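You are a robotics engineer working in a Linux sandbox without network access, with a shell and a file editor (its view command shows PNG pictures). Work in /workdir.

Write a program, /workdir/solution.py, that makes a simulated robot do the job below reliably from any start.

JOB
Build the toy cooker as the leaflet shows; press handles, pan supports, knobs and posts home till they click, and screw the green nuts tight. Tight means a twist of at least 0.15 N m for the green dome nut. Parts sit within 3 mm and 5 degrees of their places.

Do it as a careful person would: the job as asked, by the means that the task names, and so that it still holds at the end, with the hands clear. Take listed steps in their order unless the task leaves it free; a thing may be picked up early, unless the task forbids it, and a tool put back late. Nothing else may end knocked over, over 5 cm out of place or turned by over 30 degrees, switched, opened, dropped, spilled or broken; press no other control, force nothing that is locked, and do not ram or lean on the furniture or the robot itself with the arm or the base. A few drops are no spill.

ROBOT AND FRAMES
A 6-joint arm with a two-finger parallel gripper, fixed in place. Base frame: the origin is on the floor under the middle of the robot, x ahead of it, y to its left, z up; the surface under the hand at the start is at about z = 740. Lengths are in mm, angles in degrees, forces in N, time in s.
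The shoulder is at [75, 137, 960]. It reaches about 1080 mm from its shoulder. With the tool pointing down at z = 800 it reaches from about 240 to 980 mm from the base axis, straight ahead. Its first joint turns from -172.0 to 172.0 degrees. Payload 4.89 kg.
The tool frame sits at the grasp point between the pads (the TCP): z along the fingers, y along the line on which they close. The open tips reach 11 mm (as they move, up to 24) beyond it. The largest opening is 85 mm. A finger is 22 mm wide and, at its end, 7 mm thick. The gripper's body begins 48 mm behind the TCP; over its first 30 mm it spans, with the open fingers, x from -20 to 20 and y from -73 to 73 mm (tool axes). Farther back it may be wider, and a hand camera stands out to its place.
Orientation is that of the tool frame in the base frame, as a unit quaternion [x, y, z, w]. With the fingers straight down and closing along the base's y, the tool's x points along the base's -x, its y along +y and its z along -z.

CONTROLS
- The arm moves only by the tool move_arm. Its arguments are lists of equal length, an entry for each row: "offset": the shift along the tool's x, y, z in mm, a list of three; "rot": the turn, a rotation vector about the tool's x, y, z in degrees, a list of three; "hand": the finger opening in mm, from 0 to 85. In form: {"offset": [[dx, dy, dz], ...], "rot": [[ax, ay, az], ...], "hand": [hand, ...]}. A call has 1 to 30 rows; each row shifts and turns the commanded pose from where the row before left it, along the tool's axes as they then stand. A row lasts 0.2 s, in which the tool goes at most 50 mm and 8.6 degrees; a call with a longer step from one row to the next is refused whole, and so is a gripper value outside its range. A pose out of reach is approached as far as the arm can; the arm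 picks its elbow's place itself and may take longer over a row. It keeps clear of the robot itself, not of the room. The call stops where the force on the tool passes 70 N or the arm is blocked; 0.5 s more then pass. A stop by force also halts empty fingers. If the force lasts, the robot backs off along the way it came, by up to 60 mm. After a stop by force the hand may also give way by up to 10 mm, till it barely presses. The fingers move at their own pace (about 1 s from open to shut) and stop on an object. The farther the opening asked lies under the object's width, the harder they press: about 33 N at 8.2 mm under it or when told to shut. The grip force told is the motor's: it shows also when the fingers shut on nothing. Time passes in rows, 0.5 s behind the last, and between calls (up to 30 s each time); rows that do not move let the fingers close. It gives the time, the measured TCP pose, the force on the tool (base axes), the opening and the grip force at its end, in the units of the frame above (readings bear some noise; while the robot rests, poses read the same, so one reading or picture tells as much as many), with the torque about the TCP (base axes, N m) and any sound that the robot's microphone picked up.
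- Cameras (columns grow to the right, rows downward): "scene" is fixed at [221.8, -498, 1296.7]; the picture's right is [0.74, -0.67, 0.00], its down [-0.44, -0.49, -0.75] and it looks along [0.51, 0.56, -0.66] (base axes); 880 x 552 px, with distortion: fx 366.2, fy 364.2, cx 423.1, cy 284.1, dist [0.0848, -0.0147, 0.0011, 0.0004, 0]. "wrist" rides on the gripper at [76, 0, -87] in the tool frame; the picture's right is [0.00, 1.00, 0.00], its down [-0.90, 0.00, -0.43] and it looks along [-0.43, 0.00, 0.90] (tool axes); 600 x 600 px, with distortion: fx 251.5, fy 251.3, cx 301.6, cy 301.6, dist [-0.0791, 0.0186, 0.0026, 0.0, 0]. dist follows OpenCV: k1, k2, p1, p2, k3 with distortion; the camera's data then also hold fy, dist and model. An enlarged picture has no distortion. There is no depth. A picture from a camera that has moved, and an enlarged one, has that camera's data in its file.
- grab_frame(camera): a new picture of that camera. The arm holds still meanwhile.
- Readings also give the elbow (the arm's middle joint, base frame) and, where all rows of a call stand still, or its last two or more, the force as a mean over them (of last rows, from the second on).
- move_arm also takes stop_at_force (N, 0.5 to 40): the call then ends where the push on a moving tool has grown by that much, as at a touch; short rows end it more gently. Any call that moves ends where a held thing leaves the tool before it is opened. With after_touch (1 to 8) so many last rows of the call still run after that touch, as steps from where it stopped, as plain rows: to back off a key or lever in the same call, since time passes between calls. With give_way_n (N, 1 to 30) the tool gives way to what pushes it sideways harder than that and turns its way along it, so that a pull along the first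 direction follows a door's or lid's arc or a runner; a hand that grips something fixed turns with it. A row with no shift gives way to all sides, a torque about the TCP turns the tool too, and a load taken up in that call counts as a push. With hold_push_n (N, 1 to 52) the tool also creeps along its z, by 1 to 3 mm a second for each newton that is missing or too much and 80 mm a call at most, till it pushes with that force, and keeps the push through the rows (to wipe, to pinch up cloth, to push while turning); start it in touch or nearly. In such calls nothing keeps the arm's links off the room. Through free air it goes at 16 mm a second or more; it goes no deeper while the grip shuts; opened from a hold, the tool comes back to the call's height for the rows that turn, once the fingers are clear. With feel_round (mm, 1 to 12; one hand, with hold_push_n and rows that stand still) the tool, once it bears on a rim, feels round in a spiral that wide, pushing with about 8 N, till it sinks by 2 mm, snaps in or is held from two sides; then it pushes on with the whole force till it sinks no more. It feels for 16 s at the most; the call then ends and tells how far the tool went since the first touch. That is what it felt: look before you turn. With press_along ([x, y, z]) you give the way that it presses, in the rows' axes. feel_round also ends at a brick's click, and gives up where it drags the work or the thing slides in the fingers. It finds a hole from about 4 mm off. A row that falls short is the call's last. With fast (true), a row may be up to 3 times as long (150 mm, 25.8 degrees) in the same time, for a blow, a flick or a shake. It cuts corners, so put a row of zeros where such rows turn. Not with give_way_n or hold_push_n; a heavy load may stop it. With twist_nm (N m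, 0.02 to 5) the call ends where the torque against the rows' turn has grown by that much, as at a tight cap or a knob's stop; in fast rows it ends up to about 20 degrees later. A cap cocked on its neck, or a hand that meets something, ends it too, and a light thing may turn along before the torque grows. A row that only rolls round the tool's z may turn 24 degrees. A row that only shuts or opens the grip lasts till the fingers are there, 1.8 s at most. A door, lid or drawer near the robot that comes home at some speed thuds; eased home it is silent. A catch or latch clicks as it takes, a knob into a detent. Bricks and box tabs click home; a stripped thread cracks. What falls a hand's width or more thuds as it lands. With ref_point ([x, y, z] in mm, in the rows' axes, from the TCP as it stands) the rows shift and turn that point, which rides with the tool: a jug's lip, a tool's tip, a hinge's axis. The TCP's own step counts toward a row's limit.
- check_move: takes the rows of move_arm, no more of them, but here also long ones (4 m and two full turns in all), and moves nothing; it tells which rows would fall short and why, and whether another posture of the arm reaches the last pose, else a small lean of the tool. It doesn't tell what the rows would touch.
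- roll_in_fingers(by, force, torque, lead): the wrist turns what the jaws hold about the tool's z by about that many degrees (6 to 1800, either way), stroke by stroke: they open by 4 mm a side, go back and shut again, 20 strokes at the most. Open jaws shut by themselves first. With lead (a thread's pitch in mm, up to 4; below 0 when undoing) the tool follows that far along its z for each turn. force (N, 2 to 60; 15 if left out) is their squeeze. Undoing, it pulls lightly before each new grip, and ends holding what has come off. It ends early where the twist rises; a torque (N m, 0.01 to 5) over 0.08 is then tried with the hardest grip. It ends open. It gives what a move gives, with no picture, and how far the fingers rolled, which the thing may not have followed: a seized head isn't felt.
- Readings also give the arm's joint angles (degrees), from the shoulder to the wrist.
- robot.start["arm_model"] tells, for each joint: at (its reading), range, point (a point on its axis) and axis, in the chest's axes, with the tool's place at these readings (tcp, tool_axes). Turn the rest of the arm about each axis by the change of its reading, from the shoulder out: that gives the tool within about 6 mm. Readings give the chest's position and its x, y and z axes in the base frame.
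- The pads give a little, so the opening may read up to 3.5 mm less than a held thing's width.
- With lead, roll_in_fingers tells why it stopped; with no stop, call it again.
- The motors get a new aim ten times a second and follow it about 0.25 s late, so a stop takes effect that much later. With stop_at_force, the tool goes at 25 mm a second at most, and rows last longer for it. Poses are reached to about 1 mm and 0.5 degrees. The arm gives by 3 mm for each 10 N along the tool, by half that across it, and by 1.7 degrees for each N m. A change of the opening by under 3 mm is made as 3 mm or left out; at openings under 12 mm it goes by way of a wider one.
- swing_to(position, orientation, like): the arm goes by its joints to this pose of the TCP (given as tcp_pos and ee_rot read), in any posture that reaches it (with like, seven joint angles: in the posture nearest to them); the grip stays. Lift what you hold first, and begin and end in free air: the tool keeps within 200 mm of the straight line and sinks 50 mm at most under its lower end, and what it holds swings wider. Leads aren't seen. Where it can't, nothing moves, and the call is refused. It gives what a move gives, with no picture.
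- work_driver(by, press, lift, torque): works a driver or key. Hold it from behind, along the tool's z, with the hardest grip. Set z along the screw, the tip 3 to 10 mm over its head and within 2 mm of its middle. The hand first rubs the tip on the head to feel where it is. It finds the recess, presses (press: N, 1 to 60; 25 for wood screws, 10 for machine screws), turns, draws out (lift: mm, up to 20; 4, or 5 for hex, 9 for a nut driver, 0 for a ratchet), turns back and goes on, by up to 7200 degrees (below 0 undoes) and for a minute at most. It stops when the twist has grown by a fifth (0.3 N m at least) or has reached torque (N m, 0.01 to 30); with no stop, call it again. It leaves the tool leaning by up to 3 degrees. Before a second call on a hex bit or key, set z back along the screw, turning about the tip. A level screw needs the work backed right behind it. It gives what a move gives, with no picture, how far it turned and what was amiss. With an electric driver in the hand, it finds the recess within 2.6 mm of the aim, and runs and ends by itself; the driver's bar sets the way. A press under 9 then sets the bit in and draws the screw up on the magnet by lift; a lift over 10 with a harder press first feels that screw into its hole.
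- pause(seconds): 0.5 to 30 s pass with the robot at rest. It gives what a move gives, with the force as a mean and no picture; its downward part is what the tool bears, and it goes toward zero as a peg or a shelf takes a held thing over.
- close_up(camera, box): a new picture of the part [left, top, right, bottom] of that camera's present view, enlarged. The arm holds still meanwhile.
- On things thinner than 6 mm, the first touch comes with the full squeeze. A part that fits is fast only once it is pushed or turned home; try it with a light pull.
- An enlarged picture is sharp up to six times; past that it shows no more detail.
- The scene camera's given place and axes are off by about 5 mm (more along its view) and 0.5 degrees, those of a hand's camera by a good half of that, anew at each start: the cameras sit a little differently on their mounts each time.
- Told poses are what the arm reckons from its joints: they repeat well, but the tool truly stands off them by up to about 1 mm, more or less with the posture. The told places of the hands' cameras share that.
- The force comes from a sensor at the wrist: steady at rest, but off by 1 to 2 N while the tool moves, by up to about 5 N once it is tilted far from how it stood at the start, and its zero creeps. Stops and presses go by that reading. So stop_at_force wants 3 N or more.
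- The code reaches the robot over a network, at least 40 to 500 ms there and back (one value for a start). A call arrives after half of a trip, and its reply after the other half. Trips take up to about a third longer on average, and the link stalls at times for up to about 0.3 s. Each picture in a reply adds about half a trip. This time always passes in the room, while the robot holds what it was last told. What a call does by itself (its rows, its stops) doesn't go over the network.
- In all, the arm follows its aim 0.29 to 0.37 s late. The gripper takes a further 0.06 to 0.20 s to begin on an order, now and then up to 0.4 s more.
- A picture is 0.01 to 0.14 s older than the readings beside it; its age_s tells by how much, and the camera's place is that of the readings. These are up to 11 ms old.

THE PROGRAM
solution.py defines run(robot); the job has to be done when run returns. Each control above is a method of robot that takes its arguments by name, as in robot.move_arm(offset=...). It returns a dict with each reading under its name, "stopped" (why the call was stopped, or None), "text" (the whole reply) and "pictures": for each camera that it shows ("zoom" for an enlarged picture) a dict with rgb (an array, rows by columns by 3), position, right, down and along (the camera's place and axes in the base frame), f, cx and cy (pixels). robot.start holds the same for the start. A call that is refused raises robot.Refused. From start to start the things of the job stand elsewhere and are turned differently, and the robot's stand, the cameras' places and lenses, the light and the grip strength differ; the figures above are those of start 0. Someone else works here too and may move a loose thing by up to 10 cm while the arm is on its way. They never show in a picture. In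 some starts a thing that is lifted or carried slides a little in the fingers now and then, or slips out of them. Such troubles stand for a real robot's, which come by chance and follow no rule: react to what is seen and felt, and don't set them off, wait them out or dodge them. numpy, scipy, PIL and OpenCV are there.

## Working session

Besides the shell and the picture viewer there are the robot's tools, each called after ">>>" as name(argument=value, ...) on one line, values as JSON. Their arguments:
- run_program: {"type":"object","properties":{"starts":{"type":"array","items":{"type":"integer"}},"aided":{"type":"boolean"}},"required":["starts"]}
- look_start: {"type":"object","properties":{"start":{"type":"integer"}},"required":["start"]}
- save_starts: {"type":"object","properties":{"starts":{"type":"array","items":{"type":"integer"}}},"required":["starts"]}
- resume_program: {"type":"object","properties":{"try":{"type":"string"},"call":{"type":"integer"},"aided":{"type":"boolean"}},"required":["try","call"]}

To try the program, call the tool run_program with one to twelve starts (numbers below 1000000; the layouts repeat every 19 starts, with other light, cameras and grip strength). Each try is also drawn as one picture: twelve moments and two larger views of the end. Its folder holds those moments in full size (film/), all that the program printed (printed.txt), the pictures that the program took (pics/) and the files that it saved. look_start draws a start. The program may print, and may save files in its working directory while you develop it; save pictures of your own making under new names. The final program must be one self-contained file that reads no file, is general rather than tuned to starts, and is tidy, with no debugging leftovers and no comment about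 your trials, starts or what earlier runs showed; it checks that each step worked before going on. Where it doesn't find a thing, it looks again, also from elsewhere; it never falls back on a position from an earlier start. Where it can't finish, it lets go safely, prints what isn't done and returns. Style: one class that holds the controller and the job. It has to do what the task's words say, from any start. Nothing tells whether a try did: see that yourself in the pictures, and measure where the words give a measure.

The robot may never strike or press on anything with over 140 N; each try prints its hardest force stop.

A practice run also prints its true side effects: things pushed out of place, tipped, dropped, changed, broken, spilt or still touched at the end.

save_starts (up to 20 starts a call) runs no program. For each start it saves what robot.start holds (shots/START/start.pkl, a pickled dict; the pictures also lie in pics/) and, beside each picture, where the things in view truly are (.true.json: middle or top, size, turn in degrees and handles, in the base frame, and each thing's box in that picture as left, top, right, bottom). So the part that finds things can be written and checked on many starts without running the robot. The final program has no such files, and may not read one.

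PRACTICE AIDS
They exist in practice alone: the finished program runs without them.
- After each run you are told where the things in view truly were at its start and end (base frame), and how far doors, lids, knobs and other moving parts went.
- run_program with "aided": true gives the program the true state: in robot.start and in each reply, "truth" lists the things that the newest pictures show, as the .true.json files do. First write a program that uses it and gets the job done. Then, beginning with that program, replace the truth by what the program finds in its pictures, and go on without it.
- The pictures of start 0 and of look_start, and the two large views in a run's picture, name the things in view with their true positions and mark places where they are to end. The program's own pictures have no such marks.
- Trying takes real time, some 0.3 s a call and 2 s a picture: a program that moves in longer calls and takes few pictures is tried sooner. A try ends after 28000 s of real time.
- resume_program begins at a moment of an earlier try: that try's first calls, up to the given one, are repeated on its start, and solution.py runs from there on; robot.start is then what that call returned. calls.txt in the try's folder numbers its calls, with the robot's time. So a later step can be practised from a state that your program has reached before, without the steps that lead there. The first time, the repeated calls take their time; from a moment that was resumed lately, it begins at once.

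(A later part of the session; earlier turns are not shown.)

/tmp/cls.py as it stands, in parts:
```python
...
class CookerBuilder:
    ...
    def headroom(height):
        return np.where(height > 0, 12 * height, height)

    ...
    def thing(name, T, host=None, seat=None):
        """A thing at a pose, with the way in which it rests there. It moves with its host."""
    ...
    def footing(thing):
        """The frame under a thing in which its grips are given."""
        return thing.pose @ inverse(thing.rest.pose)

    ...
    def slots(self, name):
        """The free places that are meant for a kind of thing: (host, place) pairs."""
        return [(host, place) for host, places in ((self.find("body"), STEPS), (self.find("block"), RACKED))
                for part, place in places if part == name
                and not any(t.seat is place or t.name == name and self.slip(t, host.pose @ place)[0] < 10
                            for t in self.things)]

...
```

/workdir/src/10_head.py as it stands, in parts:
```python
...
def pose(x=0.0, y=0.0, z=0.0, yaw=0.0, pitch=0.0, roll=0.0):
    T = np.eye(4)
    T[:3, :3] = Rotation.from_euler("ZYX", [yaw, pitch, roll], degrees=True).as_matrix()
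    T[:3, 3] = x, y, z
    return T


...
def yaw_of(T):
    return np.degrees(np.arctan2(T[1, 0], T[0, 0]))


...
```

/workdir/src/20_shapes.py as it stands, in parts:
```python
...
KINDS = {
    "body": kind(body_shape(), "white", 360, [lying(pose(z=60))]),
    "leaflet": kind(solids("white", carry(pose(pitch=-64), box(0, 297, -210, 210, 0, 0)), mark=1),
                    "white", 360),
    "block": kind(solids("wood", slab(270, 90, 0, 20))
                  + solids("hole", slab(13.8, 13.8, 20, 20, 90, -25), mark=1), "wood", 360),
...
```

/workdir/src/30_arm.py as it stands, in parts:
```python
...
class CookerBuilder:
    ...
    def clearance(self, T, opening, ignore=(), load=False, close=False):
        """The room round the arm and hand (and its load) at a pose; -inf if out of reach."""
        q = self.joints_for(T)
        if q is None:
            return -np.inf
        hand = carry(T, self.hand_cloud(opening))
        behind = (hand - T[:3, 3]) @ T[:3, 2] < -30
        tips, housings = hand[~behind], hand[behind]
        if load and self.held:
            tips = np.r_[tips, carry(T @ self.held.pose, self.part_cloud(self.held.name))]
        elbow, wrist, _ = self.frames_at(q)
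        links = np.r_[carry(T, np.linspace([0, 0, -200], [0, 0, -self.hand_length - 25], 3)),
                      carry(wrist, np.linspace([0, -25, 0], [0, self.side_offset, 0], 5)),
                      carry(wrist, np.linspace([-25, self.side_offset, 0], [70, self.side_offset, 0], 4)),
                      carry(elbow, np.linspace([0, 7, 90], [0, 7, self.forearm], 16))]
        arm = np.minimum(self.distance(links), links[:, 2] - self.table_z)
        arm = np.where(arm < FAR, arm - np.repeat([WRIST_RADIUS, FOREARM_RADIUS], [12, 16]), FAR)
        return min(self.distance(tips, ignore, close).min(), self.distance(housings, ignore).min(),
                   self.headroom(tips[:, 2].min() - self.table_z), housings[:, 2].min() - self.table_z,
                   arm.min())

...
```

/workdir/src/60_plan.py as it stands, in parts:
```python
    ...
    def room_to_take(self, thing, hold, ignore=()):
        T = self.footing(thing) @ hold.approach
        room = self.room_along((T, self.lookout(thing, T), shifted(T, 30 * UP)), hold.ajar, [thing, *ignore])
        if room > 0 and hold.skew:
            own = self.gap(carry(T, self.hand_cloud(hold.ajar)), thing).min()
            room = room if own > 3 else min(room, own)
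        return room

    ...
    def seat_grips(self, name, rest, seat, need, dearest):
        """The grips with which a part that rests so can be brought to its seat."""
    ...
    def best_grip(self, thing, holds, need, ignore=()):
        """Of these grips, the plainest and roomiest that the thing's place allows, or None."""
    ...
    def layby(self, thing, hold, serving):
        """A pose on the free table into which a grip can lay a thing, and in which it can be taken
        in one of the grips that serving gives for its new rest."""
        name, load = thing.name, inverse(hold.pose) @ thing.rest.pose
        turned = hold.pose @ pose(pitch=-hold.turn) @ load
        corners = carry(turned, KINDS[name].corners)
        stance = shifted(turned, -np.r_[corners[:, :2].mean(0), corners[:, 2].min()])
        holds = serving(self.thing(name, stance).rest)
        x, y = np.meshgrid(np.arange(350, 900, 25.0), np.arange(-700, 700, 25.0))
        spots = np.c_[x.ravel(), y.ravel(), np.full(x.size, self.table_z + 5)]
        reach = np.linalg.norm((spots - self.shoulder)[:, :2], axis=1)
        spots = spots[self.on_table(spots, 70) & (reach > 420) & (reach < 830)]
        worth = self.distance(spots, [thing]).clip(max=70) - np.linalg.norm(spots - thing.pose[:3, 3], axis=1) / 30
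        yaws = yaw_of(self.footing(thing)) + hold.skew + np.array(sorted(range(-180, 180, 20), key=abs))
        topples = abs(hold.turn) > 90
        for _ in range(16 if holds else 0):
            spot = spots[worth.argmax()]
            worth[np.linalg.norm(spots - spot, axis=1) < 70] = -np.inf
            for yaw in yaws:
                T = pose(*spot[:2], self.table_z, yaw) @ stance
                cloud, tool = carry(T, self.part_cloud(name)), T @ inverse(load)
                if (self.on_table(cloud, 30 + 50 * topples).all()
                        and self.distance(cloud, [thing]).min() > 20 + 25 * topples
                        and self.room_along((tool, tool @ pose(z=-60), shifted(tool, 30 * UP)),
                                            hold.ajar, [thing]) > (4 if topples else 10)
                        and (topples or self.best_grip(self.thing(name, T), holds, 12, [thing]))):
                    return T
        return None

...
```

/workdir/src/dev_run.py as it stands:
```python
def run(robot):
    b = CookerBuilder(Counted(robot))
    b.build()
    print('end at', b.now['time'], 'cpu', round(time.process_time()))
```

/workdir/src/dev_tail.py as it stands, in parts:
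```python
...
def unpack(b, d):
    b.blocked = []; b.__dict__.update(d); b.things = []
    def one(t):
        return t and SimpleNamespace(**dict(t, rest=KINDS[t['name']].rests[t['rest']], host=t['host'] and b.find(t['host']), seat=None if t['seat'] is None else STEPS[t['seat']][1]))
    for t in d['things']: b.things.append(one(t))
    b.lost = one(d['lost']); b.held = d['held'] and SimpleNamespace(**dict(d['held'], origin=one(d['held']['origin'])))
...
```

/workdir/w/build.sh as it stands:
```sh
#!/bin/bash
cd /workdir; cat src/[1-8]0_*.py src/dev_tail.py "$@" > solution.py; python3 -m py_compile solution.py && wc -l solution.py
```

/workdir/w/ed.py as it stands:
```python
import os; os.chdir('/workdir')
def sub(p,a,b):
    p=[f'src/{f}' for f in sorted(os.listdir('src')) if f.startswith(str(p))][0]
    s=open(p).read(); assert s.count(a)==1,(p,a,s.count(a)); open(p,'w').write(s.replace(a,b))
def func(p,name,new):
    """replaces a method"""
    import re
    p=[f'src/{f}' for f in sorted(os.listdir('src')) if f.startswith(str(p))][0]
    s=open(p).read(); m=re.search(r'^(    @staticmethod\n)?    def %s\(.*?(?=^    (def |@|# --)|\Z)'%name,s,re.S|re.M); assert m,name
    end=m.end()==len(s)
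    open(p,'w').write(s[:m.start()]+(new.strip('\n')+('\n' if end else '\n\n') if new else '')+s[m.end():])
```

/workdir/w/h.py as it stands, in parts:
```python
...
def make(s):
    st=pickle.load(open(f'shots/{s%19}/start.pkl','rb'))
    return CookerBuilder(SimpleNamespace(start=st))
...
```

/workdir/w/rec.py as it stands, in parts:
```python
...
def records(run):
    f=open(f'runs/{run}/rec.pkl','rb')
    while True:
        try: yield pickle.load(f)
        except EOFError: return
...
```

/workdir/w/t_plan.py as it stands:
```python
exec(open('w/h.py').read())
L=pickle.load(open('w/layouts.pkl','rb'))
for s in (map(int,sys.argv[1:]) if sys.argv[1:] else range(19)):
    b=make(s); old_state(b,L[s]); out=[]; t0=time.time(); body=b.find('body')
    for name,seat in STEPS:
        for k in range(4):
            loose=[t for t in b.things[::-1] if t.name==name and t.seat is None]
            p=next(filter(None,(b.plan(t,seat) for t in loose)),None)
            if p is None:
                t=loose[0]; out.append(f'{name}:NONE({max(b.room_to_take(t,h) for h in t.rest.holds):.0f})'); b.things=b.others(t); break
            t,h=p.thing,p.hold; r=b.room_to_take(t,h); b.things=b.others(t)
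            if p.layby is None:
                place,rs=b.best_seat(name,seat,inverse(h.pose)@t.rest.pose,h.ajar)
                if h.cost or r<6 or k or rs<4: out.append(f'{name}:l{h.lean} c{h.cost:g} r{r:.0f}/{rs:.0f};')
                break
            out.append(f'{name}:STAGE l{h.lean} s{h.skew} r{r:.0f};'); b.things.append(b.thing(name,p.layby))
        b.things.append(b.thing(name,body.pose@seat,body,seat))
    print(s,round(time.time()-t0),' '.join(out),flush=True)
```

```bash
cd /workdir && cat src/40_vision.py src/50_survey.py
```

```text
    # --------------------------------------------------------------------------------- pictures

    @staticmethod
    def told_camera(picture):
        T = pose(*picture["position"])
        axes = np.array([picture["right"], picture["down"], picture["along"]]).T
        T[:3, :3] = Rotation.from_matrix(axes).as_matrix()
        return T

    def view_of(self, picture):
        """A hand camera picture without distortion, with its colours against the table's."""
        rgb = np.asarray(picture["rgb"], np.float32)
        K = np.array([[picture["f"], 0, picture["cx"]],
                      [0, picture.get("fy", picture["f"]), picture["cy"]], [0, 0, 1]])
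        if np.any(picture.get("dist", 0)):
            rgb = cv2.undistort(rgb, K, np.asarray(picture["dist"], float))
        rgb = cv2.GaussianBlur(rgb, (0, 0), 0.7)
        log = np.log(rgb + 12)
        tint = np.dstack([log[..., 0] - log[..., 1], log[..., 2] - log[..., 1], log.mean(2)])
        view = SimpleNamespace(rgb=rgb, tint=tint - self.table_colour, K=K, told=self.told_camera(picture),
                               opening=self.now["grip_width"], load=self.held)
        self.mounts.append(inverse(self.tool()) @ view.told)
        first = self.mounts[0]
        self.mount = first @ twist(np.mean([untwist(inverse(first) @ M) for M in self.mounts], 0))
        return view

    def wide_view(self):
        return self.view_of(self.robot.grab_frame(camera="wrist")["pictures"]["wrist"])

    def close_view(self, points, margin):
        """An enlarged picture that holds these points and so many mm round them."""
        lens = self.lens
        local = carry(inverse(self.tool() @ self.mount @ self.mount_error), points)
        local[:, 2] = np.maximum(local[:, 2], 20)
        ray = np.clip(local[:, :2] / local[:, 2:], -1.4, 1.4)
        r2 = (ray ** 2).sum(1, keepdims=True)
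        uv = ray * (1 + lens["dist"][0] * r2 + lens["dist"][1] * r2 ** 2) * lens["f"]
        uv += lens["cx"], lens["cy"]
        pad, size = margin * lens["f"] / local[:, 2:], lens["rgb"].shape[0]
        low, high = np.clip((uv - pad).min(0), 0, size), np.clip((uv + pad).max(0), 0, size)
        side = int(np.clip((high - low).max(), size / 6, size))
        if side > 0.85 * size:
            return self.wide_view()
        left, top = np.clip((low + high - side) / 2, 0, size - side).astype(int).tolist()
        reply = self.robot.close_up(camera="wrist", box=[left, top, left + side, top + side])
        return self.view_of(reply["pictures"]["zoom"])

    def camera(self, view):
        return view.told @ self.mount_error

    def tool_in(self, view):
        return view.told @ inverse(self.mount)

    def project(self, view, points):
        local = carry(inverse(self.camera(view)), points)
        return (local @ view.K.T)[..., :2] / np.maximum(local[..., 2:], 5)

    def silhouette(self, view, T, shape, shrink=1):
        """The pixels that a shape fills, in a picture made smaller by a factor."""
        mask = np.zeros(np.array(view.rgb.shape[:2]) // shrink, np.uint8)
        to_camera = inverse(self.camera(view)) @ T
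        for solid in shape:
            local = carry(to_camera, solid.corners)
            local = local[local[:, 2] > 5]
            if len(local) > 2:
                uv = (local @ view.K.T)[:, :2] / local[:, 2:] / shrink
                cv2.fillConvexPoly(mask, cv2.convexHull(np.round(uv * 4).astype(np.int32)), 1, shift=2)
        return mask

    def cover(self, view, bodies=(), load=True):
        """The pixels that the hand, its load and these (pose, shape) pairs may fill."""
        tool = self.tool_in(view)
        bodies = [(tool, hand_shape(view.opening)[:6]), *bodies]
        if load and view.load:
            bodies.append((tool @ view.load.pose, KINDS[view.load.name].shape))
        mask = np.max([self.silhouette(view, T, shape) for T, shape in bodies], axis=0)
        grow = 2 * int(view.K[0, 0] / 250 + 1) + 1
        return cv2.dilate(mask, np.ones((grow, grow), np.uint8)) > 0

    def maskers(self, paint, z, ignore=()):
        """The known solids that may hide something at the level z, or be taken for its paint."""
        alike = ("white", "steel") if paint in ("white", "steel") else (paint,)
        return [(t.pose, [s for s in bulk(t.name) if s.paint in alike or t.name == "panel"
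                          or carry(t.pose, s.corners)[:, 2].max() > z]) for t in self.others(*ignore)]

    def hidden(self, eye, points, ignore=()):
        """Which of the points the known things hide from an eye."""
        ray = eye - points
        starts = points + 2.5 * ray / np.linalg.norm(ray, axis=1, keepdims=True)
        hidden = np.zeros(len(points), bool)
        for thing in self.others(*ignore):
            heights = carry(inverse(thing.pose), np.r_[[eye], starts]) @ self.FACES.T
            faces = self.faces(thing.name) + 1
            faces = faces[~(heights.min(0) > faces).any(1)]
            rise = (heights[0] - heights[1:])[:, None] + 1e-9
            t = (faces - heights[1:, None]) / rise
            enter = np.where(rise < 0, t, 0).max(2, initial=0)
            hidden |= (enter < np.where(rise > 0, t, 1).min(2, initial=1)).any(1)
        return hidden

    @staticmethod
    def painted(view, paint):
        return PAINTS[paint][0](*np.moveaxis(view.tint, 2, 0))

    # -------------------------------------------------------------- finding things, to a few mm

    def plan_view(self, views, paint, z, corner, size, step, hidden=()):
        """A map of the level z from above: the share of the pictures that show a paint there."""
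        x, y = np.meshgrid(*[corner[i] + step * np.arange(int(size[i] / step)) for i in (0, 1)])
        grid = np.dstack([x, y, np.full(x.shape, z)])
        total, weights = np.zeros(x.shape), np.full(x.shape, 1e-6)
        for view in views:
            uv = self.project(view, grid).astype(np.float32)
            layers = np.dstack([self.painted(view, paint), ~self.cover(view, hidden)]).astype(np.float32)
            seen = cv2.remap(layers, uv, None, cv2.INTER_LINEAR)
            ray = grid - self.camera(view)[:3, 3]
            weight = seen[..., 1] * (ray[..., 2] ** 2 / (ray ** 2).sum(2)) ** 5
            total += weight * seen[..., 0]
            weights += weight
        return (total / weights).astype(np.float32)

    @staticmethod
    def template(name, T, step):
        """What a thing looks like on the map: plus where it is, minus round it."""
        shape = [s for s in KINDS[name].shape if not s.mark or s.mark * T[2, 2] > 0.5]
        if name == "leaflet":
            shape = solids("white", box(0, 40, -210, 210, 0, 0))
        band = 20 if name in ("body", "leaflet", "block") else 9
        flat = [carry(T, s.corners)[:, :2] / step for s in shape]
        half = (np.abs(np.concatenate(flat)).max(0) + band / step + 1).astype(int)
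        layers = np.zeros((3, 2 * half[1] + 1, 2 * half[0] + 1), np.uint8)
        for solid, corners in zip(shape, flat):
            layer = 0 if solid.paint == KINDS[name].paint else 1 if solid.paint in ("hole", "any") else 2
            hull = cv2.convexHull(np.round((corners + half) * 8).astype(np.int32))
            cv2.fillConvexPoly(layers[layer], hull, 1, shift=3)
        own, holes, other = layers > 0
        outside = ndimage.distance_transform_edt(~(own | other)) * step
        minus = holes | ((outside > band / 3) & (outside <= band))
        plus = own & ~holes
        if name == "leaflet":
            ahead = np.moveaxis(np.indices(own.shape)[::-1], 0, 2) - half
            minus &= ahead @ T[:2, 0] * step < 20
        return (plus / plus.sum() - minus / minus.sum()).astype(np.float32)

    def spot(self, views, name, rests, most, level=0.0, region=None, ignore=()):
        """The likeliest places of a kind of thing that lies in one of these ways, so high over the
        table: (score, pose) pairs."""
        what = KINDS[name]
        corner, size = region or self.table_region()
        step = 4.0 if what.span > 200 else 2.0
        top = carry(rests[0].pose, what.corners)[:, 2].max()
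        z = self.table_z + level + {"body": 60, "leaflet": 0, "sink": 26}.get(name, 0.65 * top)
        chart = self.plan_view(views, what.paint, z, corner, size, step,
                               self.maskers(what.paint, self.table_z + level + 4, ignore))
        rows, columns = np.indices(chart.shape)
        spots = np.dstack([corner[0] + columns * step, corner[1] + rows * step, 0 * rows])
        chart *= self.on_table(spots, -40 if name in ("body", "leaflet") else 8)
        options = []
        for rest in rests:
            turn = what.turn if abs(rest.pose[2, 2]) > 0.9 else 360
            yaws = np.arange(0, turn or 1, 3 if what.span > 200 else 7.5)
            if name == "leaflet":
                yaws = yaw_of(self.table.pose) + np.arange(-30, 31, 2)
            options += [pose(yaw=yaw) @ rest.pose for yaw in yaws]
        best, choice = np.full(chart.shape, -1, np.float32), np.zeros(chart.shape, int)
        for i, T in enumerate(options):
            score = cv2.filter2D(chart, -1, self.template(name, T, step), borderType=cv2.BORDER_CONSTANT)
            choice[score > best] = i
            best = np.maximum(best, score)
        best = cv2.GaussianBlur(best, (0, 0), 1.0)
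        found = []
        while len(found) < most and best.max() > 0.15:
            row, column = np.unravel_index(best.argmax(), best.shape)
            place = pose(*spots[row, column, :2], self.table_z + level)
            found.append((float(best[row, column]), place @ options[choice[row, column]]))
            cv2.circle(best, (int(column), int(row)), int(max(0.6 * what.span, 25) / step), -1, -1)
        return found

    # ------------------------------------------------- fitting outlines, to a fraction of a mm

    def outline(self, view, shape, T, cover, ignore):
        """Points on the visible outline of a shape: where they are on it, their pixels, the
        outward normals there and the numbers of their paints."""
        eye, to_camera = self.camera(view)[:3, 3], inverse(self.camera(view)) @ T
        height = carry(inverse(T), eye)[2]
        shape = [s for s in shape if s.mark * (height - s.corners[:, 2].mean()) >= 0]
        pixels = [self.project(view, carry(T, s.corners)).astype(np.float32) for s in shape]
        hulls = [cv2.convexHull(p, returnPoints=False)[:, 0] for p in pixels]
        sides = []
        for p, hull in zip(pixels, hulls):
            edge = p[np.roll(hull, -1)] - p[hull]
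            length = np.linalg.norm(edge, axis=1) + 1e-6
            sides.append((p[hull], length, edge[:, ::-1] * [1, -1] / length[:, None]))
        found = [np.zeros((0, 8))]
        for k, (solid, hull, (_, length, normals)) in enumerate(zip(shape, hulls, sides)):
            run = np.r_[0, np.cumsum(length)]
            at = np.linspace(0, run[-1], int(np.clip(run[-1] / 4, 8, 500)), endpoint=False) + 0.3
            i = np.clip(np.searchsorted(run, at) - 1, 0, len(hull) - 1)
            t = np.clip((at - run[i]) / length[i], 0, 1)[:, None]
            a, b = solid.corners[hull[i]], solid.corners[np.roll(hull, -1)[i]]
            depth = [np.maximum(carry(to_camera, c)[:, 2:], 5) for c in (a, b)]
            points = a + (b - a) * t * depth[0] / (t * depth[0] + (1 - t) * depth[1])
            uv = self.project(view, carry(T, points))
            keep = np.all((uv > 5) & (uv < np.array(cover.shape[::-1]) - 6), axis=1)
            keep[keep] = ~cover[uv[keep, 1].astype(int), uv[keep, 0].astype(int)]
            for m, (start, _, out) in enumerate(sides):
                if m != k and not solid.mark and not shape[m].mark:
                    beyond = (uv @ out.T - (start * out).sum(1)).max(1)
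                    keep &= beyond > (0.5 if m < k else -0.5)
            paint = np.full(len(uv), list(PAINTS).index(solid.paint))
            found.append(np.c_[points, uv, normals[i], paint][keep])
        found = np.concatenate(found)
        found = found[~self.hidden(eye, carry(T, found[:, :3]), ignore)]
        return found[:, :3], found[:, 3:5], found[:, 5:7], found[:, 7].astype(int)

    @staticmethod
    def edges(view, uv, normals, paints, reach):
        """How far along each normal the nearest fitting edge lies, and whether there is one.
        Where a thing is seen against its own colour, any sharp edge fits."""
        s, row = np.arange(-reach - 3, reach + 3.01, 0.5), np.arange(len(uv))
        xy = (uv[:, None] + normals[:, None] * s[None, :, None]).astype(np.float32)
        rgb, tint = (cv2.remap(image, xy, None, cv2.INTER_LINEAR, borderMode=cv2.BORDER_REPLICATE)
                     for image in (view.rgb, view.tint))
        slope = np.linalg.norm(ndimage.gaussian_filter1d(rgb, 1.5, axis=1, order=1), axis=2)
        colour = np.einsum("psc,pkc->psk", tint, CHANGES[paints])
        drop = -9 * ndimage.gaussian_filter1d(colour, 3, axis=1, order=1).min(2)
        alike = np.array([bears(*tint[:, -1].T) for bears, _ in PAINTS.values()])[paints, row]
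        drop = np.where(alike[:, None] & (slope > 1.2), np.maximum(drop, 0.3), drop)
        strength = slope * np.clip(drop, 0, 0.6)
        peaks = (strength >= np.roll(strength, 1, 1)) & (strength >= np.roll(strength, -1, 1))
        k = np.argmax(strength * peaks * np.exp(-(s / reach) ** 2) * (abs(s) <= reach), axis=1)
        k = np.clip(k, 1, len(s) - 2)
        a, b, c = strength[row, k - 1], strength[row, k], strength[row, k + 1]
        offset = s[k] + np.clip(0.25 * (a - c) / np.minimum(a - 2 * b + c, -1e-6), -0.5, 0.5)
        return offset, (abs(s[k]) <= reach) & (drop[row, k] > 0.15) & (slope[row, k] > 0.7)

    def fit(self, views, name, T, spread, reaches, ignore=(), axes=None):
        """Moves a thing till its outline lies on the pictures' edges. spread tells how far it may
        be off along and about the axes (0: not at all), reaches how far to look for edges. Gives
        the pose, the share of the outline that was found (in the level direction where it is
        least), found less missed points as worth, and both together as merit."""
        frame = shifted(np.eye(4), carry(T, KINDS[name].middle)) if axes is None else axes
        free = np.flatnonzero(spread)
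        stiffness = np.r_[np.asarray(spread, float)[free], 0.15] ** -2
        local, v = inverse(frame) @ T, np.zeros(6)
        covers = [self.cover(view, load=axes is None) for view in views]
        for reach in np.repeat(reaches, 2):
            T = frame @ twist(v) @ local
            nudged = [frame @ twist(v + 0.01 * np.eye(6)[i]) @ local for i in free]
            rows = [np.zeros((0, len(free) + 4))]
            for view, cover in zip(views, covers):
                points, uv, normals, paints = self.outline(view, KINDS[name].shape, T, cover, ignore)
                if len(points):
                    scale = view.K[0, 0] / np.median(carry(inverse(self.camera(view)) @ T, points)[:, 2])
                    pixels = np.clip(reach * scale, 2, 80)
                    offset, good = self.edges(view, uv, normals, paints, pixels)
< truncated lines 258-357 >
...(np.float32))
        turns = round(angle / 90)
        self.table = SimpleNamespace(pose=pose(*middle, self.table_z, angle - 90 * turns),
                                     half=np.roll(size, turns) / 2)

    def settle(self, thing, views, T):
        """Fits a thing that is level, and taken to be near T, to the pictures. What it bears
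        counts toward the fit's worth."""
        self.shift(thing, T)
        fit = self.fit(views, thing.name, T, [8, 8, 0, 0, 0, 8], (8, 4, 2), [thing])
        self.shift(thing, fit.pose)
        for rider in self.riders(thing):
            fit.worth += self.fit(views, rider.name, rider.pose, [1, 1, 0, 0, 0, 0], (2,), [rider]).worth
        return fit

    def locate(self, fixture, views, known=True):
        """Takes anew where the body, the leaflet or the rack stands."""
        name = fixture.name
        region = (fixture.pose[:2, 3] - 330, (660, 660)) if known else None
        spots = self.spot(views, name, [fixture.rest], 2, region=region,
                          ignore=[fixture, *self.riders(fixture)])
        starts = [fixture.pose] * known + [T @ pose(yaw=yaw) for score, T in spots if score > 0.8 * spots[0][0]
                                           for yaw in ((0,) if name == "leaflet" else (0, 180))]
        before = fixture.pose
        fits = [self.settle(fixture, views, T) for T in starts]
        self.debug("locate", name, [round(s, 2) for s, _ in spots], [(f.pose[:2, 3].round(1).tolist(), round(float(yaw_of(f.pose)), 1), round(f.share, 2), f.worth) for f in fits])
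        best = max(fits, key=lambda fit: fit.worth, default=None)
        seen = best is not None and max([best.share] + [score for score, _ in spots]) > 0.3
        self.shift(fixture, best.pose if seen else before)
        return seen

    def chart_fixtures(self, views):
        self.things = []
        for name in FIXTURES:
            fixture = self.thing(name, np.eye(4))
            self.things.append(fixture)
            if name == "block":
                self.things += [self.thing(part, place, fixture) for part, place in RACKED]
            if not self.locate(fixture, views, known=False):
                raise Setback(f"the {name} is not in sight")

    def chart_parts(self, views):
        """Adds the loose parts that lie on the table in their usual ways."""
        for name in LOOSE:
            rests = KINDS[name].rests[:2 if name == "spout" else 1]
            spots = self.spot(views, name, rests, KINDS[name].count + 2)
            found = []
            for score, T in spots:
                if score > max(0.4, 0.6 * spots[0][0]):
                    thing = self.thing(name, T)
                    found.append((score + self.settle(thing, views, thing.pose).share, thing))
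            found.sort(key=lambda pair: -pair[0])
            self.debug(name, [round(s, 2) for s, _ in spots], [(t.pose[:2, 3].round().tolist(), round(yaw_of(t.pose)), round(m, 2)) for m, t in found])
            self.things += [thing for merit, thing in found[:KINDS[name].count] if merit > 0.75]

    def circle_body(self):
        """Pictures of the body from all round."""
        body = self.find("body")
        heading = self.joints_for(self.raised(shifted(DOWN, body.pose[:3, 3]), body.pose[2, 3] + 150))[0]
        views = []
        for yaw, lean in zip(range(-150, 151, 60), (0, 22, -15, 22, -15, 0)):
            for share in (1, 0.5, 0):
                T = (pose(*body.pose[:3, 3], yaw=heading + yaw, pitch=180 + share * lean)
                     @ pose(x=-70, z=-150))
                if self.clearance(T, self.opening) > 30:
                    self.travel(T)
                    views.append(self.wide_view())
                    break
        return views

    def calibrate(self, views):
        """Finds how the hand camera sits on its mount: so that all pictures agree on the body."""
        body = self.find("body")
        marks = np.concatenate([slab(300 * k, 190 * k, 0, 0)[::2] for k in (0.3, 0.8)])
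        guesses = []
        for view in views:
            spots = self.spot([view], "body", [body.rest], 1, region=(body.pose[:2, 3] - 240, (480, 480)),
                              ignore=[body])
            T = spots[0][1] if spots else body.pose
            ray = T[:3, 3] - self.camera(view)[:3, 3]
            guesses.append([shifted(T, share * ray) for share in (0, -0.05, 0.05)])
        for reaches in ((8, 4, 2), (3, 1.5, 1.0)):
            fits = [max((self.fit([view], "body", T, [6, 6, 8, 1.5, 1.5, 2], reaches, [body]) for T in starts),
                        key=lambda fit: fit.share) for view, starts in zip(views, guesses)]
            seen = [(view, self.project(view, carry(fit.pose, marks)))
                    for view, fit in zip(views, fits) if fit.share > 0.6]
            self.debug("calibration shares", [round(f.share, 2) for f in fits])
            if len(seen) < 4:
                raise Setback("the body is not where it was seen")

            def misfit(v):
                self.mount_error = twist(v[:6])
                points = carry(pose(*v[6:]), marks)
                return np.concatenate([(self.project(view, points) - uv).ravel() / 0.3
                                       for view, uv in seen] + [v[:6] / [3, 3, 8, 0.5, 0.5, 0.5]])

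            start = np.r_[untwist(self.mount_error), body.pose[:3, 3], yaw_of(body.pose)]
            answer = least_squares(misfit, start, loss="soft_l1", f_scale=2.0).x
            scatter = 0.3 * np.std(misfit(answer)[:-6])
            self.debug("mount", answer.round(2), "rms px", round(scatter, 2))
            if scatter > 1.5:
                raise Setback("the pictures of the body disagree")
            body.pose = pose(*answer[6:])
            guesses = [[body.pose]] * len(views)
        self.table_z = body.pose[2, 3] - body.rest.pose[2, 3]

    def survey(self):
        """Finds the table and the large things, calibrates the camera, then finds the parts."""
        self.mount_error = np.eye(4)
        views = self.tour()
        self.learn_table(views)
        self.chart_fixtures(views)
        self.calibrate(self.circle_body())
        body = self.find("body").pose
        self.chart_fixtures(views)
        moved = apart(body, self.find("body").pose)[0] > 5
        self.find("body").pose = body
        self.chart_parts(views)
        self.surveyed, self.unsure = True, moved or any(map(self.missing, KINDS))

    # ------------------------------------------------------------- looking for what has strayed

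    def shows(self, views, thing):
        """Whether the pictures show a thing's paint where it is thought to be."""
        what, painted, filled = KINDS[thing.name], 0, 1e-6
        for view in views:
            inside = self.silhouette(view, thing.pose, [s for s in what.shape if s.paint == what.paint]) > 0
            inside &= ~self.cover(view, self.maskers(None, self.table_z + 40, [thing]))
            painted, filled = painted + self.painted(view, what.paint)[inside].sum(), filled + inside.sum()
        self.debug("shows", thing.name, round(painted / filled, 2), round(filled))
        return painted > 0.42 * filled

    def look_round(self, point, span):
        """Enlarged pictures, from sides far apart, of what lies round a point."""
        poses = [pose(*point, yaw=yaw, pitch=lean) @ DOWN @ pose(yaw=roll) @ pose(x=-15, z=-95 - 0.45 * span)
                 for lean, yaws in ((0, 1), (18, 8), (36, 8)) for yaw in range(0, 360, 360 // yaws)
                 for roll in range(0, 360, 60)]
        poses = [T for T in poses if self.clearance(T, self.opening) > 25]
        eyes = np.array([carry(T, self.mount[:3, 3]) for T in poses]).reshape(-1, 3)
        ways = (eyes - point) / np.linalg.norm(eyes - point, axis=1, keepdims=True)
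        ball = point + 0.25 * span * np.r_[lathe([(1, 0)], sides=6), [UP]]
        merit = (np.array([-self.hidden(eye, ball).mean() for eye in eyes]) - (ways[:, 2] < 0.72)
                 - np.array([abs(self.joints_for(T)[5]) for T in poses]) / 900)
        novelty, views = 2 * ways[:, 2], []
        for _ in range(min(4, len(poses))):
            best = np.argmax(merit + novelty)
            novelty = np.minimum(novelty, np.linalg.norm(ways - ways[best], axis=1))
            self.travel(poses[best])
            views.append(self.close_view([point], 0.6 * span + 22))
        return views

    def likely_poses(self, views, name, T):
        """The poses in which a thing would best fill the patches of its paint round the pose T."""
        what, shrink = KINDS[name], 5
        own = [s for s in what.shape if s.paint == what.paint]
        centre = self.cloud(own).mean(0)
        point, patches, rays = carry(T, centre), [], []
        for view in views:
            z = carry(T, what.corners)[:, 2].min() + 8 if what.paint == "wood" else np.inf
            free = ~self.cover(view, self.maskers(what.paint, z))[::shrink, ::shrink]
            labels, _ = ndimage.label(self.painted(view, what.paint)[::shrink, ::shrink] & free)
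            near = self.silhouette(view, pose(*point), solids(None, *tube([0 * UP] * 2, what.span / 2 + 8)), shrink)
            sizes = np.bincount(labels[near > 0], minlength=2)[1:]
            if sizes.max() > 40:
                patch = np.isin(labels, 1 + np.flatnonzero(sizes > 0.25 * sizes.max()))
                pixel = np.r_[shrink * np.argwhere(patch).mean(0)[::-1], 1]
                way = self.camera(view)[:3, :3] @ np.linalg.solve(view.K, pixel)
                rays.append((np.eye(3) - np.outer(way, way) / (way @ way), self.camera(view)[:3, 3]))
                patches.append((view, patch, free))
        if len(rays) < 2:
            return []
        point = np.linalg.solve(sum(P for P, _ in rays) + 1e-3 * np.eye(3),
                                sum(P @ eye for P, eye in rays) + 1e-3 * point)

        def overlap(S):
            fills = [(self.silhouette(view, S, own, shrink) > 0) & free for view, _, free in patches]
            return sum((fill & patch).sum() / (fill | patch).sum() for fill, (_, patch, _) in zip(fills, patches))

        def best(turns, most):
            poses = [shifted(S, point - carry(S, centre)) for S in turns]
            return sorted(poses, key=overlap, reverse=True)[:most]

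        tumbled = [twist(np.r_[0, 0, 0, v]) for v in Rotation.random(240, random_state=0).as_rotvec(degrees=True)]
        return (best(tumbled, 3) + [S for rest in what.rests
                                    for S in best([pose(yaw=yaw) @ rest.pose for yaw in range(0, 360, 10)], 2)])

    def slots(self, name):
        """The free places that are meant for a kind of thing: (host, place) pairs."""
        return [(host, place) for host, places in ((self.find("body"), STEPS), (self.find("block"), RACKED))
                for part, place in places if part == name
                and not any(t.seat is place or t.name == name and self.slip(t, host.pose @ place)[0] < 10
                            for t in self.things)]

    @staticmethod
    def slip(thing, T):
        """How far a thing is off a pose: sideways, upward and in angle."""
        poses = inverse(T) @ thing.pose @ KINDS[thing.name].twins
        off = poses[np.trace(poses, axis1=1, axis2=2).argmax()]
        return np.linalg.norm(off[:2, 3]), off[2, 3], apart(np.eye(4), off)[1]

    def examine(self, name, T):
        """Looks closely for a thing near the pose T, however it lies, and notes it if it is there."""
        what = KINDS[name]
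        views = self.look_round(carry(T, what.middle), what.span)
        slots = [(host, place) for host, place in self.slots(name) if apart(host.pose @ place, T)[0] < 80]
        starts = [T] + [host.pose @ place for host, place in slots] + self.likely_poses(views, name, T)
        fits = [self.fit(views, name, S, [5, 5, 5, 12, 12, 12], (6, 3, 1.5)) for S in starts]
        self.debug("examine", name, [(round(f.share, 2), f.worth, round(float(f.pose[2, 2]), 2)) for f in fits])
        best = max(fits, key=lambda fit: fit.worth)
        best = self.fit(views, name, best.pose, [2, 2, 2, 4, 4, 4], (2, 1))
        self.record("examine", views, name, T, best.pose)
        if best.share < 0.35:
            return False
        thing = self.thing(name, best.pose)
        base = self.footing(thing)
        for z in (self.table_z, self.find("body").pose[2, 3]):
            if base[2, 2] > 0.99 and abs(base[2, 3] - z) < 3:
                thing.pose = pose(*base[:2, 3], z, yaw_of(base)) @ thing.rest.pose
        cloud = carry(thing.pose, self.part_cloud(name))
        for host in (self.find("body"), self.find("block")):
            if cloud[:, 2].min() > self.table_z + 3 and self.gap(cloud, host).min() < 15:
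                thing.host = host
        for host, place in slots:
            aside, height, angle = self.slip(thing, host.pose @ place)
            if host.name == "body" and aside < 2 + what.span / 50 and angle < 5 and height < (7 if name == "nut" else 3):
                thing.host, thing.seat = host, place
        thing.examined = True
        self.debug("found", name, thing.pose[:3, 3], "rest", [r is thing.rest for r in what.rests].index(True), "tilt", np.degrees(np.arccos(min(base[2, 2], 1))).round(1), "z", round(base[2, 3] - self.table_z, 1), "share", round(best.share, 2), thing.host and thing.host.name, thing.seat is not None)
        self.things.append(thing)
        return True

    def seek(self, name, views):
        """Examines the places where the pictures show something like a thing that is missing,
        and the one where it was last."""
        what, body = KINDS[name], self.find("body")
        spots = self.spot(views, name, what.rests[::-1], 3)
        spots += [(score, T) for score, T in
                  self.spot(views, name, what.rests[::-1], 2, body.pose[2, 3] - self.table_z,
                            (body.pose[:2, 3] - 220, (440, 440))) if self.gap(T[None, :3, 3], body)[0] < 25]
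        if self.lost and self.lost.name == name:
            spots.append((0.5, self.lost.pose))
        spots += [(0.2, host.pose @ place) for host, place in self.slots(name) if what.paint == "wood"]
        spots.sort(key=lambda pair: -pair[0])
        self.debug("seek", name, [(round(s, 2), T[:3, 3].round().tolist()) for s, T in spots])
        return any(self.examine(name, T) for _, T in spots[:4])

    def take_stock(self):
        """Looks whether everything is where it is thought to be, and seeks what is not."""
        views = self.tour()
        for name in FIXTURES:
            if not self.locate(self.find(name), views) and name == "body":
                raise Setback("the body is not in sight")
        self.things = [t for t in self.things if t.name in FIXTURES or t.host or t.name == "panel"
                       or self.shows(views, t)]
        for name in KINDS:
            while self.missing(name) and self.seek(name, views):
                pass
        self.lost, self.unsure = None, False
```

```bash
cd /workdir && sed -n 255,277p src/40_vision.py; sed -n 1,82p src/50_survey.py
```

```text
                    scale = view.K[0, 0] / np.median(carry(inverse(self.camera(view)) @ T, points)[:, 2])
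                    pixels = np.clip(reach * scale, 2, 80)
                    offset, good = self.edges(view, uv, normals, paints, pixels)
                    slopes = [((self.project(view, carry(S, points)) - uv) * normals).sum(1) / 0.01
                              for S in nudged]
                    rows.append(np.column_stack([good, offset, np.full(len(uv), pixels), *slopes,
                                                 np.full(len(uv), scale)]))
            data = np.concatenate(rows)
            good, offset, pixels, J = data[:, 0] > 0, data[:, 1], data[:, 2], data[:, 3:]
            if good.sum() < 12:
                return SimpleNamespace(pose=T, share=0.0, worth=-len(good), merit=-len(good), points=len(good))
            change = np.zeros(len(stiffness))
            for _ in range(6):
                weight = 0.05 * good / (1 + ((offset - J @ change) / np.maximum(pixels / 4, 0.7)) ** 2) ** 2
                change = np.linalg.solve((J.T * weight) @ J + np.diag(stiffness),
                                         (J.T * weight) @ offset - np.r_[v[free], 0] * stiffness)
            v[free] += change[:-1]
        found = good & (abs(offset - J @ change) < 0.7 * pixels)
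        sway = J[:, :2] / J[:, -1:]
        shares = np.linalg.eigvals(np.linalg.solve(sway.T @ sway + 0.3 * np.eye(2), sway[found].T @ sway[found]))
        share, worth = float(shares.real.min()), int(2 * found.sum() - len(found))
        return SimpleNamespace(pose=frame @ twist(v) @ local, share=share, worth=worth,
                               merit=worth + share * len(found), points=len(found))

    # ----------------------------------------------------------------- what is known of the room

    def find(self, name):
        return next((thing for thing in self.things if thing.name == name), None)

    @staticmethod
    def thing(name, T, host=None, seat=None):
        """A thing at a pose, with the way in which it rests there. It moves with its host."""
        what = KINDS[name]
        poses = T @ what.twins
        level = poses[:, 2, :3] @ np.array([rest.pose[2, :3] for rest in what.rests]).T
        twin, rest = np.unravel_index(level.round(6).argmax(), level.shape)
        return SimpleNamespace(name=name, pose=poses[twin], rest=what.rests[rest], host=host,
                               seat=seat, clicked=False, examined=False)

    @staticmethod
    def footing(thing):
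        """The frame under a thing in which its grips are given."""
        return thing.pose @ inverse(thing.rest.pose)

    def riders(self, host):
        return [thing for thing in self.things if thing.host is host]

    def shift(self, thing, T):
        """Notes a new pose for a thing, and with it for those that it bears."""
        for rider in self.riders(thing):
            rider.pose = T @ inverse(thing.pose) @ rider.pose
        thing.pose = T

    def missing(self, name):
        return KINDS[name].count - sum(thing.name == name for thing in self.things)

    def on_table(self, points, margin):
        return np.all(abs(carry(inverse(self.table.pose), points)[..., :2])
                      < self.table.half - margin, axis=-1)

    def table_region(self):
        corners = carry(self.table.pose, slab(*(2 * self.table.half + 60), 0, 0))[:, :2]
        return corners.min(0), np.ptp(corners, axis=0)

    # ----------------------------------------------------------------------------------- survey

    def tour(self):
        """Pictures of the whole table from two rows of places high over it, other ones each time."""
        shift = (0, 45, -45)[self.tours % 3]
        self.tours += 1
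        self.opening, views = 85.0, []
        for x, y, lean in ((540, -400, 0), (540, -30, 0), (540, 340, 0),
                           (770, 330, 15), (770, -30, 10), (770, -400, 15)):
            self.travel(pose(x - abs(shift), y + shift, self.table_z + 330, pitch=-lean) @ DOWN)
            views.append(self.wide_view())
        return views

    def learn_table(self, views):
        """Takes the table's colour, the commonest ahead of the robot, and its outline."""
        x, y = np.meshgrid(np.arange(520, 940, 8.0), np.arange(-560, 480, 8.0))
        grid = np.c_[x.ravel(), y.ravel(), np.full(x.size, self.table_z)]
        tints = []
        for view in views:
            uv = self.project(view, grid).astype(int)
            uv = uv[np.all((uv >= 0) & (uv < view.rgb.shape[0]), axis=1)]
            tints.append(view.tint[uv[:, 1], uv[:, 0]][~self.cover(view)[uv[:, 1], uv[:, 0]]])
        tints = np.concatenate(tints)
        colour = np.median(tints, axis=0)
        for radius in (0.2, 0.15, 0.1, 0.1, 0.07, 0.07):
            colour = np.median(tints[np.linalg.norm((tints - colour)[:, :2], axis=1) < radius], axis=0)
        self.table_colour = self.table_colour + colour.astype(np.float32)
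        for view in views:
            view.tint = view.tint - colour.astype(np.float32)
        corner, step = np.array([150.0, -1000.0]), 6.0
        chart = self.plan_view(views, "table", self.table_z, corner, (1300, 2000), step)
        labels, _ = ndimage.label(ndimage.binary_opening(chart > 0.5, iterations=2))
        sizes = np.bincount(labels.ravel(), minlength=2)
        sizes[0] = 0
        if sizes.max() < 2000:
            raise Setback("the table is not in sight")
        rows, columns = np.nonzero(sizes[labels] > 0.15 * sizes.max())
        spots = corner + step * np.c_[columns, rows]
        middle, size, angle = cv2.minAreaRect(spots.astype(np.float32))
        turns = round(angle / 90)
        self.table = SimpleNamespace(pose=pose(*middle, self.table_z, angle - 90 * turns),
```

```bash
cd /workdir && cat > w/t_dbg.py <<'E'
__name__='x'; exec(open('w/rec.py').read())
b=make(0)
for a in sys.argv[1:]:
    run,call=a.split(':')
    r=[r for r in records(run) if str(r['call'])==call and r['tag']=='examine'][-1]
    unpack(b,r['state']); t=b.thing(r['name'],r['after']); b.things.append(t); name=t.name
    base=b.footing(t)
    print(a,name,'base',base[:3,3],base[:3,2],[x is t.rest for x in KINDS[name].rests])
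    if base[2,2]>.99 and abs(base[2,3]-b.table_z)<3: t.pose=pose(*base[:2,3],b.table_z,yaw_of(base))@t.rest.pose
    print(' tips',[(h.lean,round(b.room_to_take(t,h),1)) for h in t.rest.tips])
    print(' holds',[(h.lean,h.width,round(b.room_to_take(t,h),1)) for h in t.rest.holds if b.room_to_take(t,h)>0][:20])
    seat=b.slots(name)[0][1]
    def serving(rest): return rest.tips or b.seat_grips(name,rest,seat,1.5,25)
    for h in t.rest.tips:
        if b.room_to_take(t,h)>0: print('  layby',h.lean,b.layby(t,h,serving) is not None)
    h=b.best_grip(t,t.rest.holds,3); print('  plain',h.lean,b.layby(t,h,serving))
E
python3 w/t_dbg.py 017_start7:379 017_start5:56
```

```text
017_start7:379 support base [ 723.33 -327.17  740.57] [-0.01  0.01  1.  ] [False, True]
 tips [(-48, np.float64(-28.9)), (-48, np.float64(-26.1)), (-48, -inf), (-48, np.float64(-68.8)), (61, -inf), (61, -inf), (61, np.float64(-68.4)), (61, np.float64(-34.3))]
 holds [(0, 30, np.float64(1.0)), (0, 30, np.float64(1.0)), (0, 57.6, np.float64(13.2)), (0, 57.6, np.float64(13.2)), (-12, 57.6, np.float64(8.4)), (-12, 57.6, np.float64(9.4)), (12, 57.6, np.float64(9.4)), (12, 57.6, np.float64(14.6)), (-21, 57.6, np.float64(1.0)), (-21, 57.6, np.float64(10.9)), (21, 57.6, np.float64(10.4)), (21, 57.6, np.float64(7.0)), (-28, 57.6, np.float64(10.8)), (28, 57.6, np.float64(10.8)), (-34, 57.6, np.float64(10.3)), (34, 57.6, np.float64(12.0)), (-34, 21.4, np.float64(8.5)), (34, 21.4, np.float64(8.5)), (-40, 21.4, np.float64(5.1)), (40, 21.4, np.float64(5.1))]
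  plain 0 None
017_start5:56 sink base [797.64 231.06 744.86] [0.16 0.27 0.95] [False, True]Traceback (most recent call last):
  File "/workdir/w/t_dbg.py", line 10, in <module>
    print(' tips',[(h.lean,round(b.room_to_take(t,h),1)) for h in t.rest.tips])
                           ~~~~~^^^^^^^^^^^^^^^^^^^^^^^
TypeError: type numpy.ndarray doesn't define __round__ method
```

```bash
cd /workdir && python3 - <<'E'
exec(open('/workdir/w/ed.py').read())
sub(60,'> (4 if topples else 10)','> 10')
sub(30,'''                   self.headroom(tips[:, 2].min() - self.table_z), housings[:, 2].min() - self.table_z,
                   arm.min())''','''                   self.headroom(tips[:, 2].min() - self.table_z),
                   2 * (housings[:, 2].min() - self.table_z), arm.min())''')
E
sed -i 's/round(b.room_to_take(t,h),1)/round(float(b.room_to_take(t,h)),1)/g' w/t_dbg.py; python3 w/t_dbg.py 017_start7:379 017_start5:56 | cut -c1-300;  python3 w/t_rescue.py 017_start7:379 017_start5:56 017_start5:405
```

```text
017_start7:379 support base [ 723.33 -327.17  740.57] [-0.01  0.01  1.  ] [False, True]
 tips [(-48, -28.9), (-48, -26.1), (-48, -inf), (-48, -68.8), (61, -inf), (61, -inf), (61, -68.4), (61, -34.3)]
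 holds [(0, 30, 1.0), (0, 30, 1.0), (0, 57.6, 13.2), (0, 57.6, 13.2), (-12, 57.6, 8.4), (-12, 57.6, 9.4), (12, 57.6, 9.4), (12, 57.6, 14.6), (-21, 57.6, 1.0), (-21, 57.6, 10.9), (21, 57.6, 10.4), (21, 57.6, 7.0), (-28, 57.6, 10.8), (28, 57.6, 10.8), (-34, 57.6, 10.3), (34, 57.6, 12.0), (-34, 21.4, 8
  plain 0 [[   0.9    -0.44   -0.    750.  ]
 [  -0.44   -0.9    -0.   -400.  ]
 [   0.      0.     -1.    753.08]
 [   0.      0.      0.      1.  ]]
017_start5:56 sink base [797.64 231.06 744.86] [0.16 0.27 0.95] [False, True]
 tips [(-48, -4.8), (-48, -inf), (61, -inf), (61, -6.3)]
 holds []
017_start7:379 support [w57.6 l0 t0.0 c6 r13] [w57.6 l61 t112 c0 r15] [w30 l0 t0.0 c0 r33] seat 0 s
017_start5:56 sink [w57.8 l12 t0.0 c5 r23] [w57.8 l61 t119 c0 r16] [w57.8 l0 t0.0 c0 r78] seat 0 s
017_start5:405 support [w57.6 l-48 t-112 c0 r16] [w30 l0 t0.0 c0 r49] seat 0 sTraceback (most recent call last):
  File "/workdir/w/t_dbg.py", line 16, in <module>
    h=b.best_grip(t,t.rest.holds,3); print('  plain',h.lean,b.layby(t,h,serving))
                                                     ^^^^^^
AttributeError: 'NoneType' object has no attribute 'lean'
```

```bash
cd /workdir && w/build.sh src/dev_run.py && (python3 w/t_plan.py 0 1 2 3 4 5 6 7 8 9 > /tmp/p1.txt & python3 w/t_plan.py 10 11 12 13 14 15 16 17 18 > /tmp/p2.txt; wait); cat /tmp/p1.txt /tmp/p2.txt | cut -c1-260
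```

```text
1827 solution.py
0 4 spout:l58 c3 r31/7;
1 4 spout:STAGE l0 s0 r32; spout:l45 c0 r31/6; support:STAGE l-12 s0 r34; support:l0 c0 r39/18; knob:STAGE l-12 s0 r30; knob:l0 c0 r58/18;
2 4 rail:l0 c0 r6/60;
3 4 spout:STAGE l0 s0 r17; spout:l45 c0 r26/6; rail:STAGE l0 s0 r21; rail:l0 c0 r15/60;
4 5 spout:STAGE l0 s0 r28; spout:l45 c0 r15/6; rail:STAGE l0 s0 r28; rail:l0 c0 r25/60; nut:STAGE l-12 s0 r14; nut:l0 c0 r20/17;
5 4 
6 4 spout:STAGE l0 s0 r35; spout:l45 c0 r16/6;
7 4 spout:STAGE l0 s0 r29; spout:l-45 c1 r13/7;
8 4 sink:STAGE l-12 s0 r90; sink:l0 c0 r66/32; spout:STAGE l-34 s-15 r31; spout:l45 c0 r37/6; blue handle:STAGE l-28 s0 r47; blue handle:l0 c0 r48/10; nut:STAGE l-28 s0 r52; nut:l0 c0 r41/17;
9 5 support:STAGE l-12 s0 r62; support:l0 c0 r39/18; knob:STAGE l-12 s0 r57; knob:l0 c0 r58/18;
10 5 spout:STAGE l0 s0 r36; spout:l45 c0 r19/6; knob:STAGE l-28 s0 r56; knob:l0 c0 r58/18; rail:STAGE l0 s0 r25; rail:l0 c0 r15/60; nut:STAGE l-12 s0 r47; nut:l0 c0 r50/17;
11 4 spout:STAGE l0 s0 r32; spout:l-36 c2 r35/5; nut:STAGE l-12 s0 r51; nut:l0 c0 r54/17;
12 4 spout:STAGE l0 s0 r28; spout:l-36 c2 r20/5; support:STAGE l-12 s0 r82; support:l0 c0 r44/18;
13 4 spout:STAGE l0 s0 r35; spout:l-45 c1 r15/7; support:STAGE l-12 s0 r10; support:l0 c0 r39/18;
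14 4 spout:STAGE l-12 s0 r34; spout:l-36 c2 r33/5;
15 4 spout:STAGE l0 s0 r31; spout:l45 c0 r15/6; support:STAGE l-34 s0 r18; support:l0 c0 r45/18; support:STAGE l-21 s0 r43; support:l0 c0 r46/18; nut:STAGE l-12 s0 r35; nut:l0 c0 r45/17;
16 4 spout:STAGE l-28 s42 r14; spout:l45 c0 r42/6; blue handle:STAGE l-21 s0 r53; blue handle:l0 c0 r52/10; nut:STAGE l-12 s0 r56; nut:l0 c0 r54/17;
17 4 
18 5 spout:STAGE l-28 s-28 r35; spout:l45 c0 r28/6; ring:STAGE l-12 s0 r23; ring:l0 c0 r46/15; nut:STAGE l-12 s0 r62; nut:l0 c0 r54/17;
```

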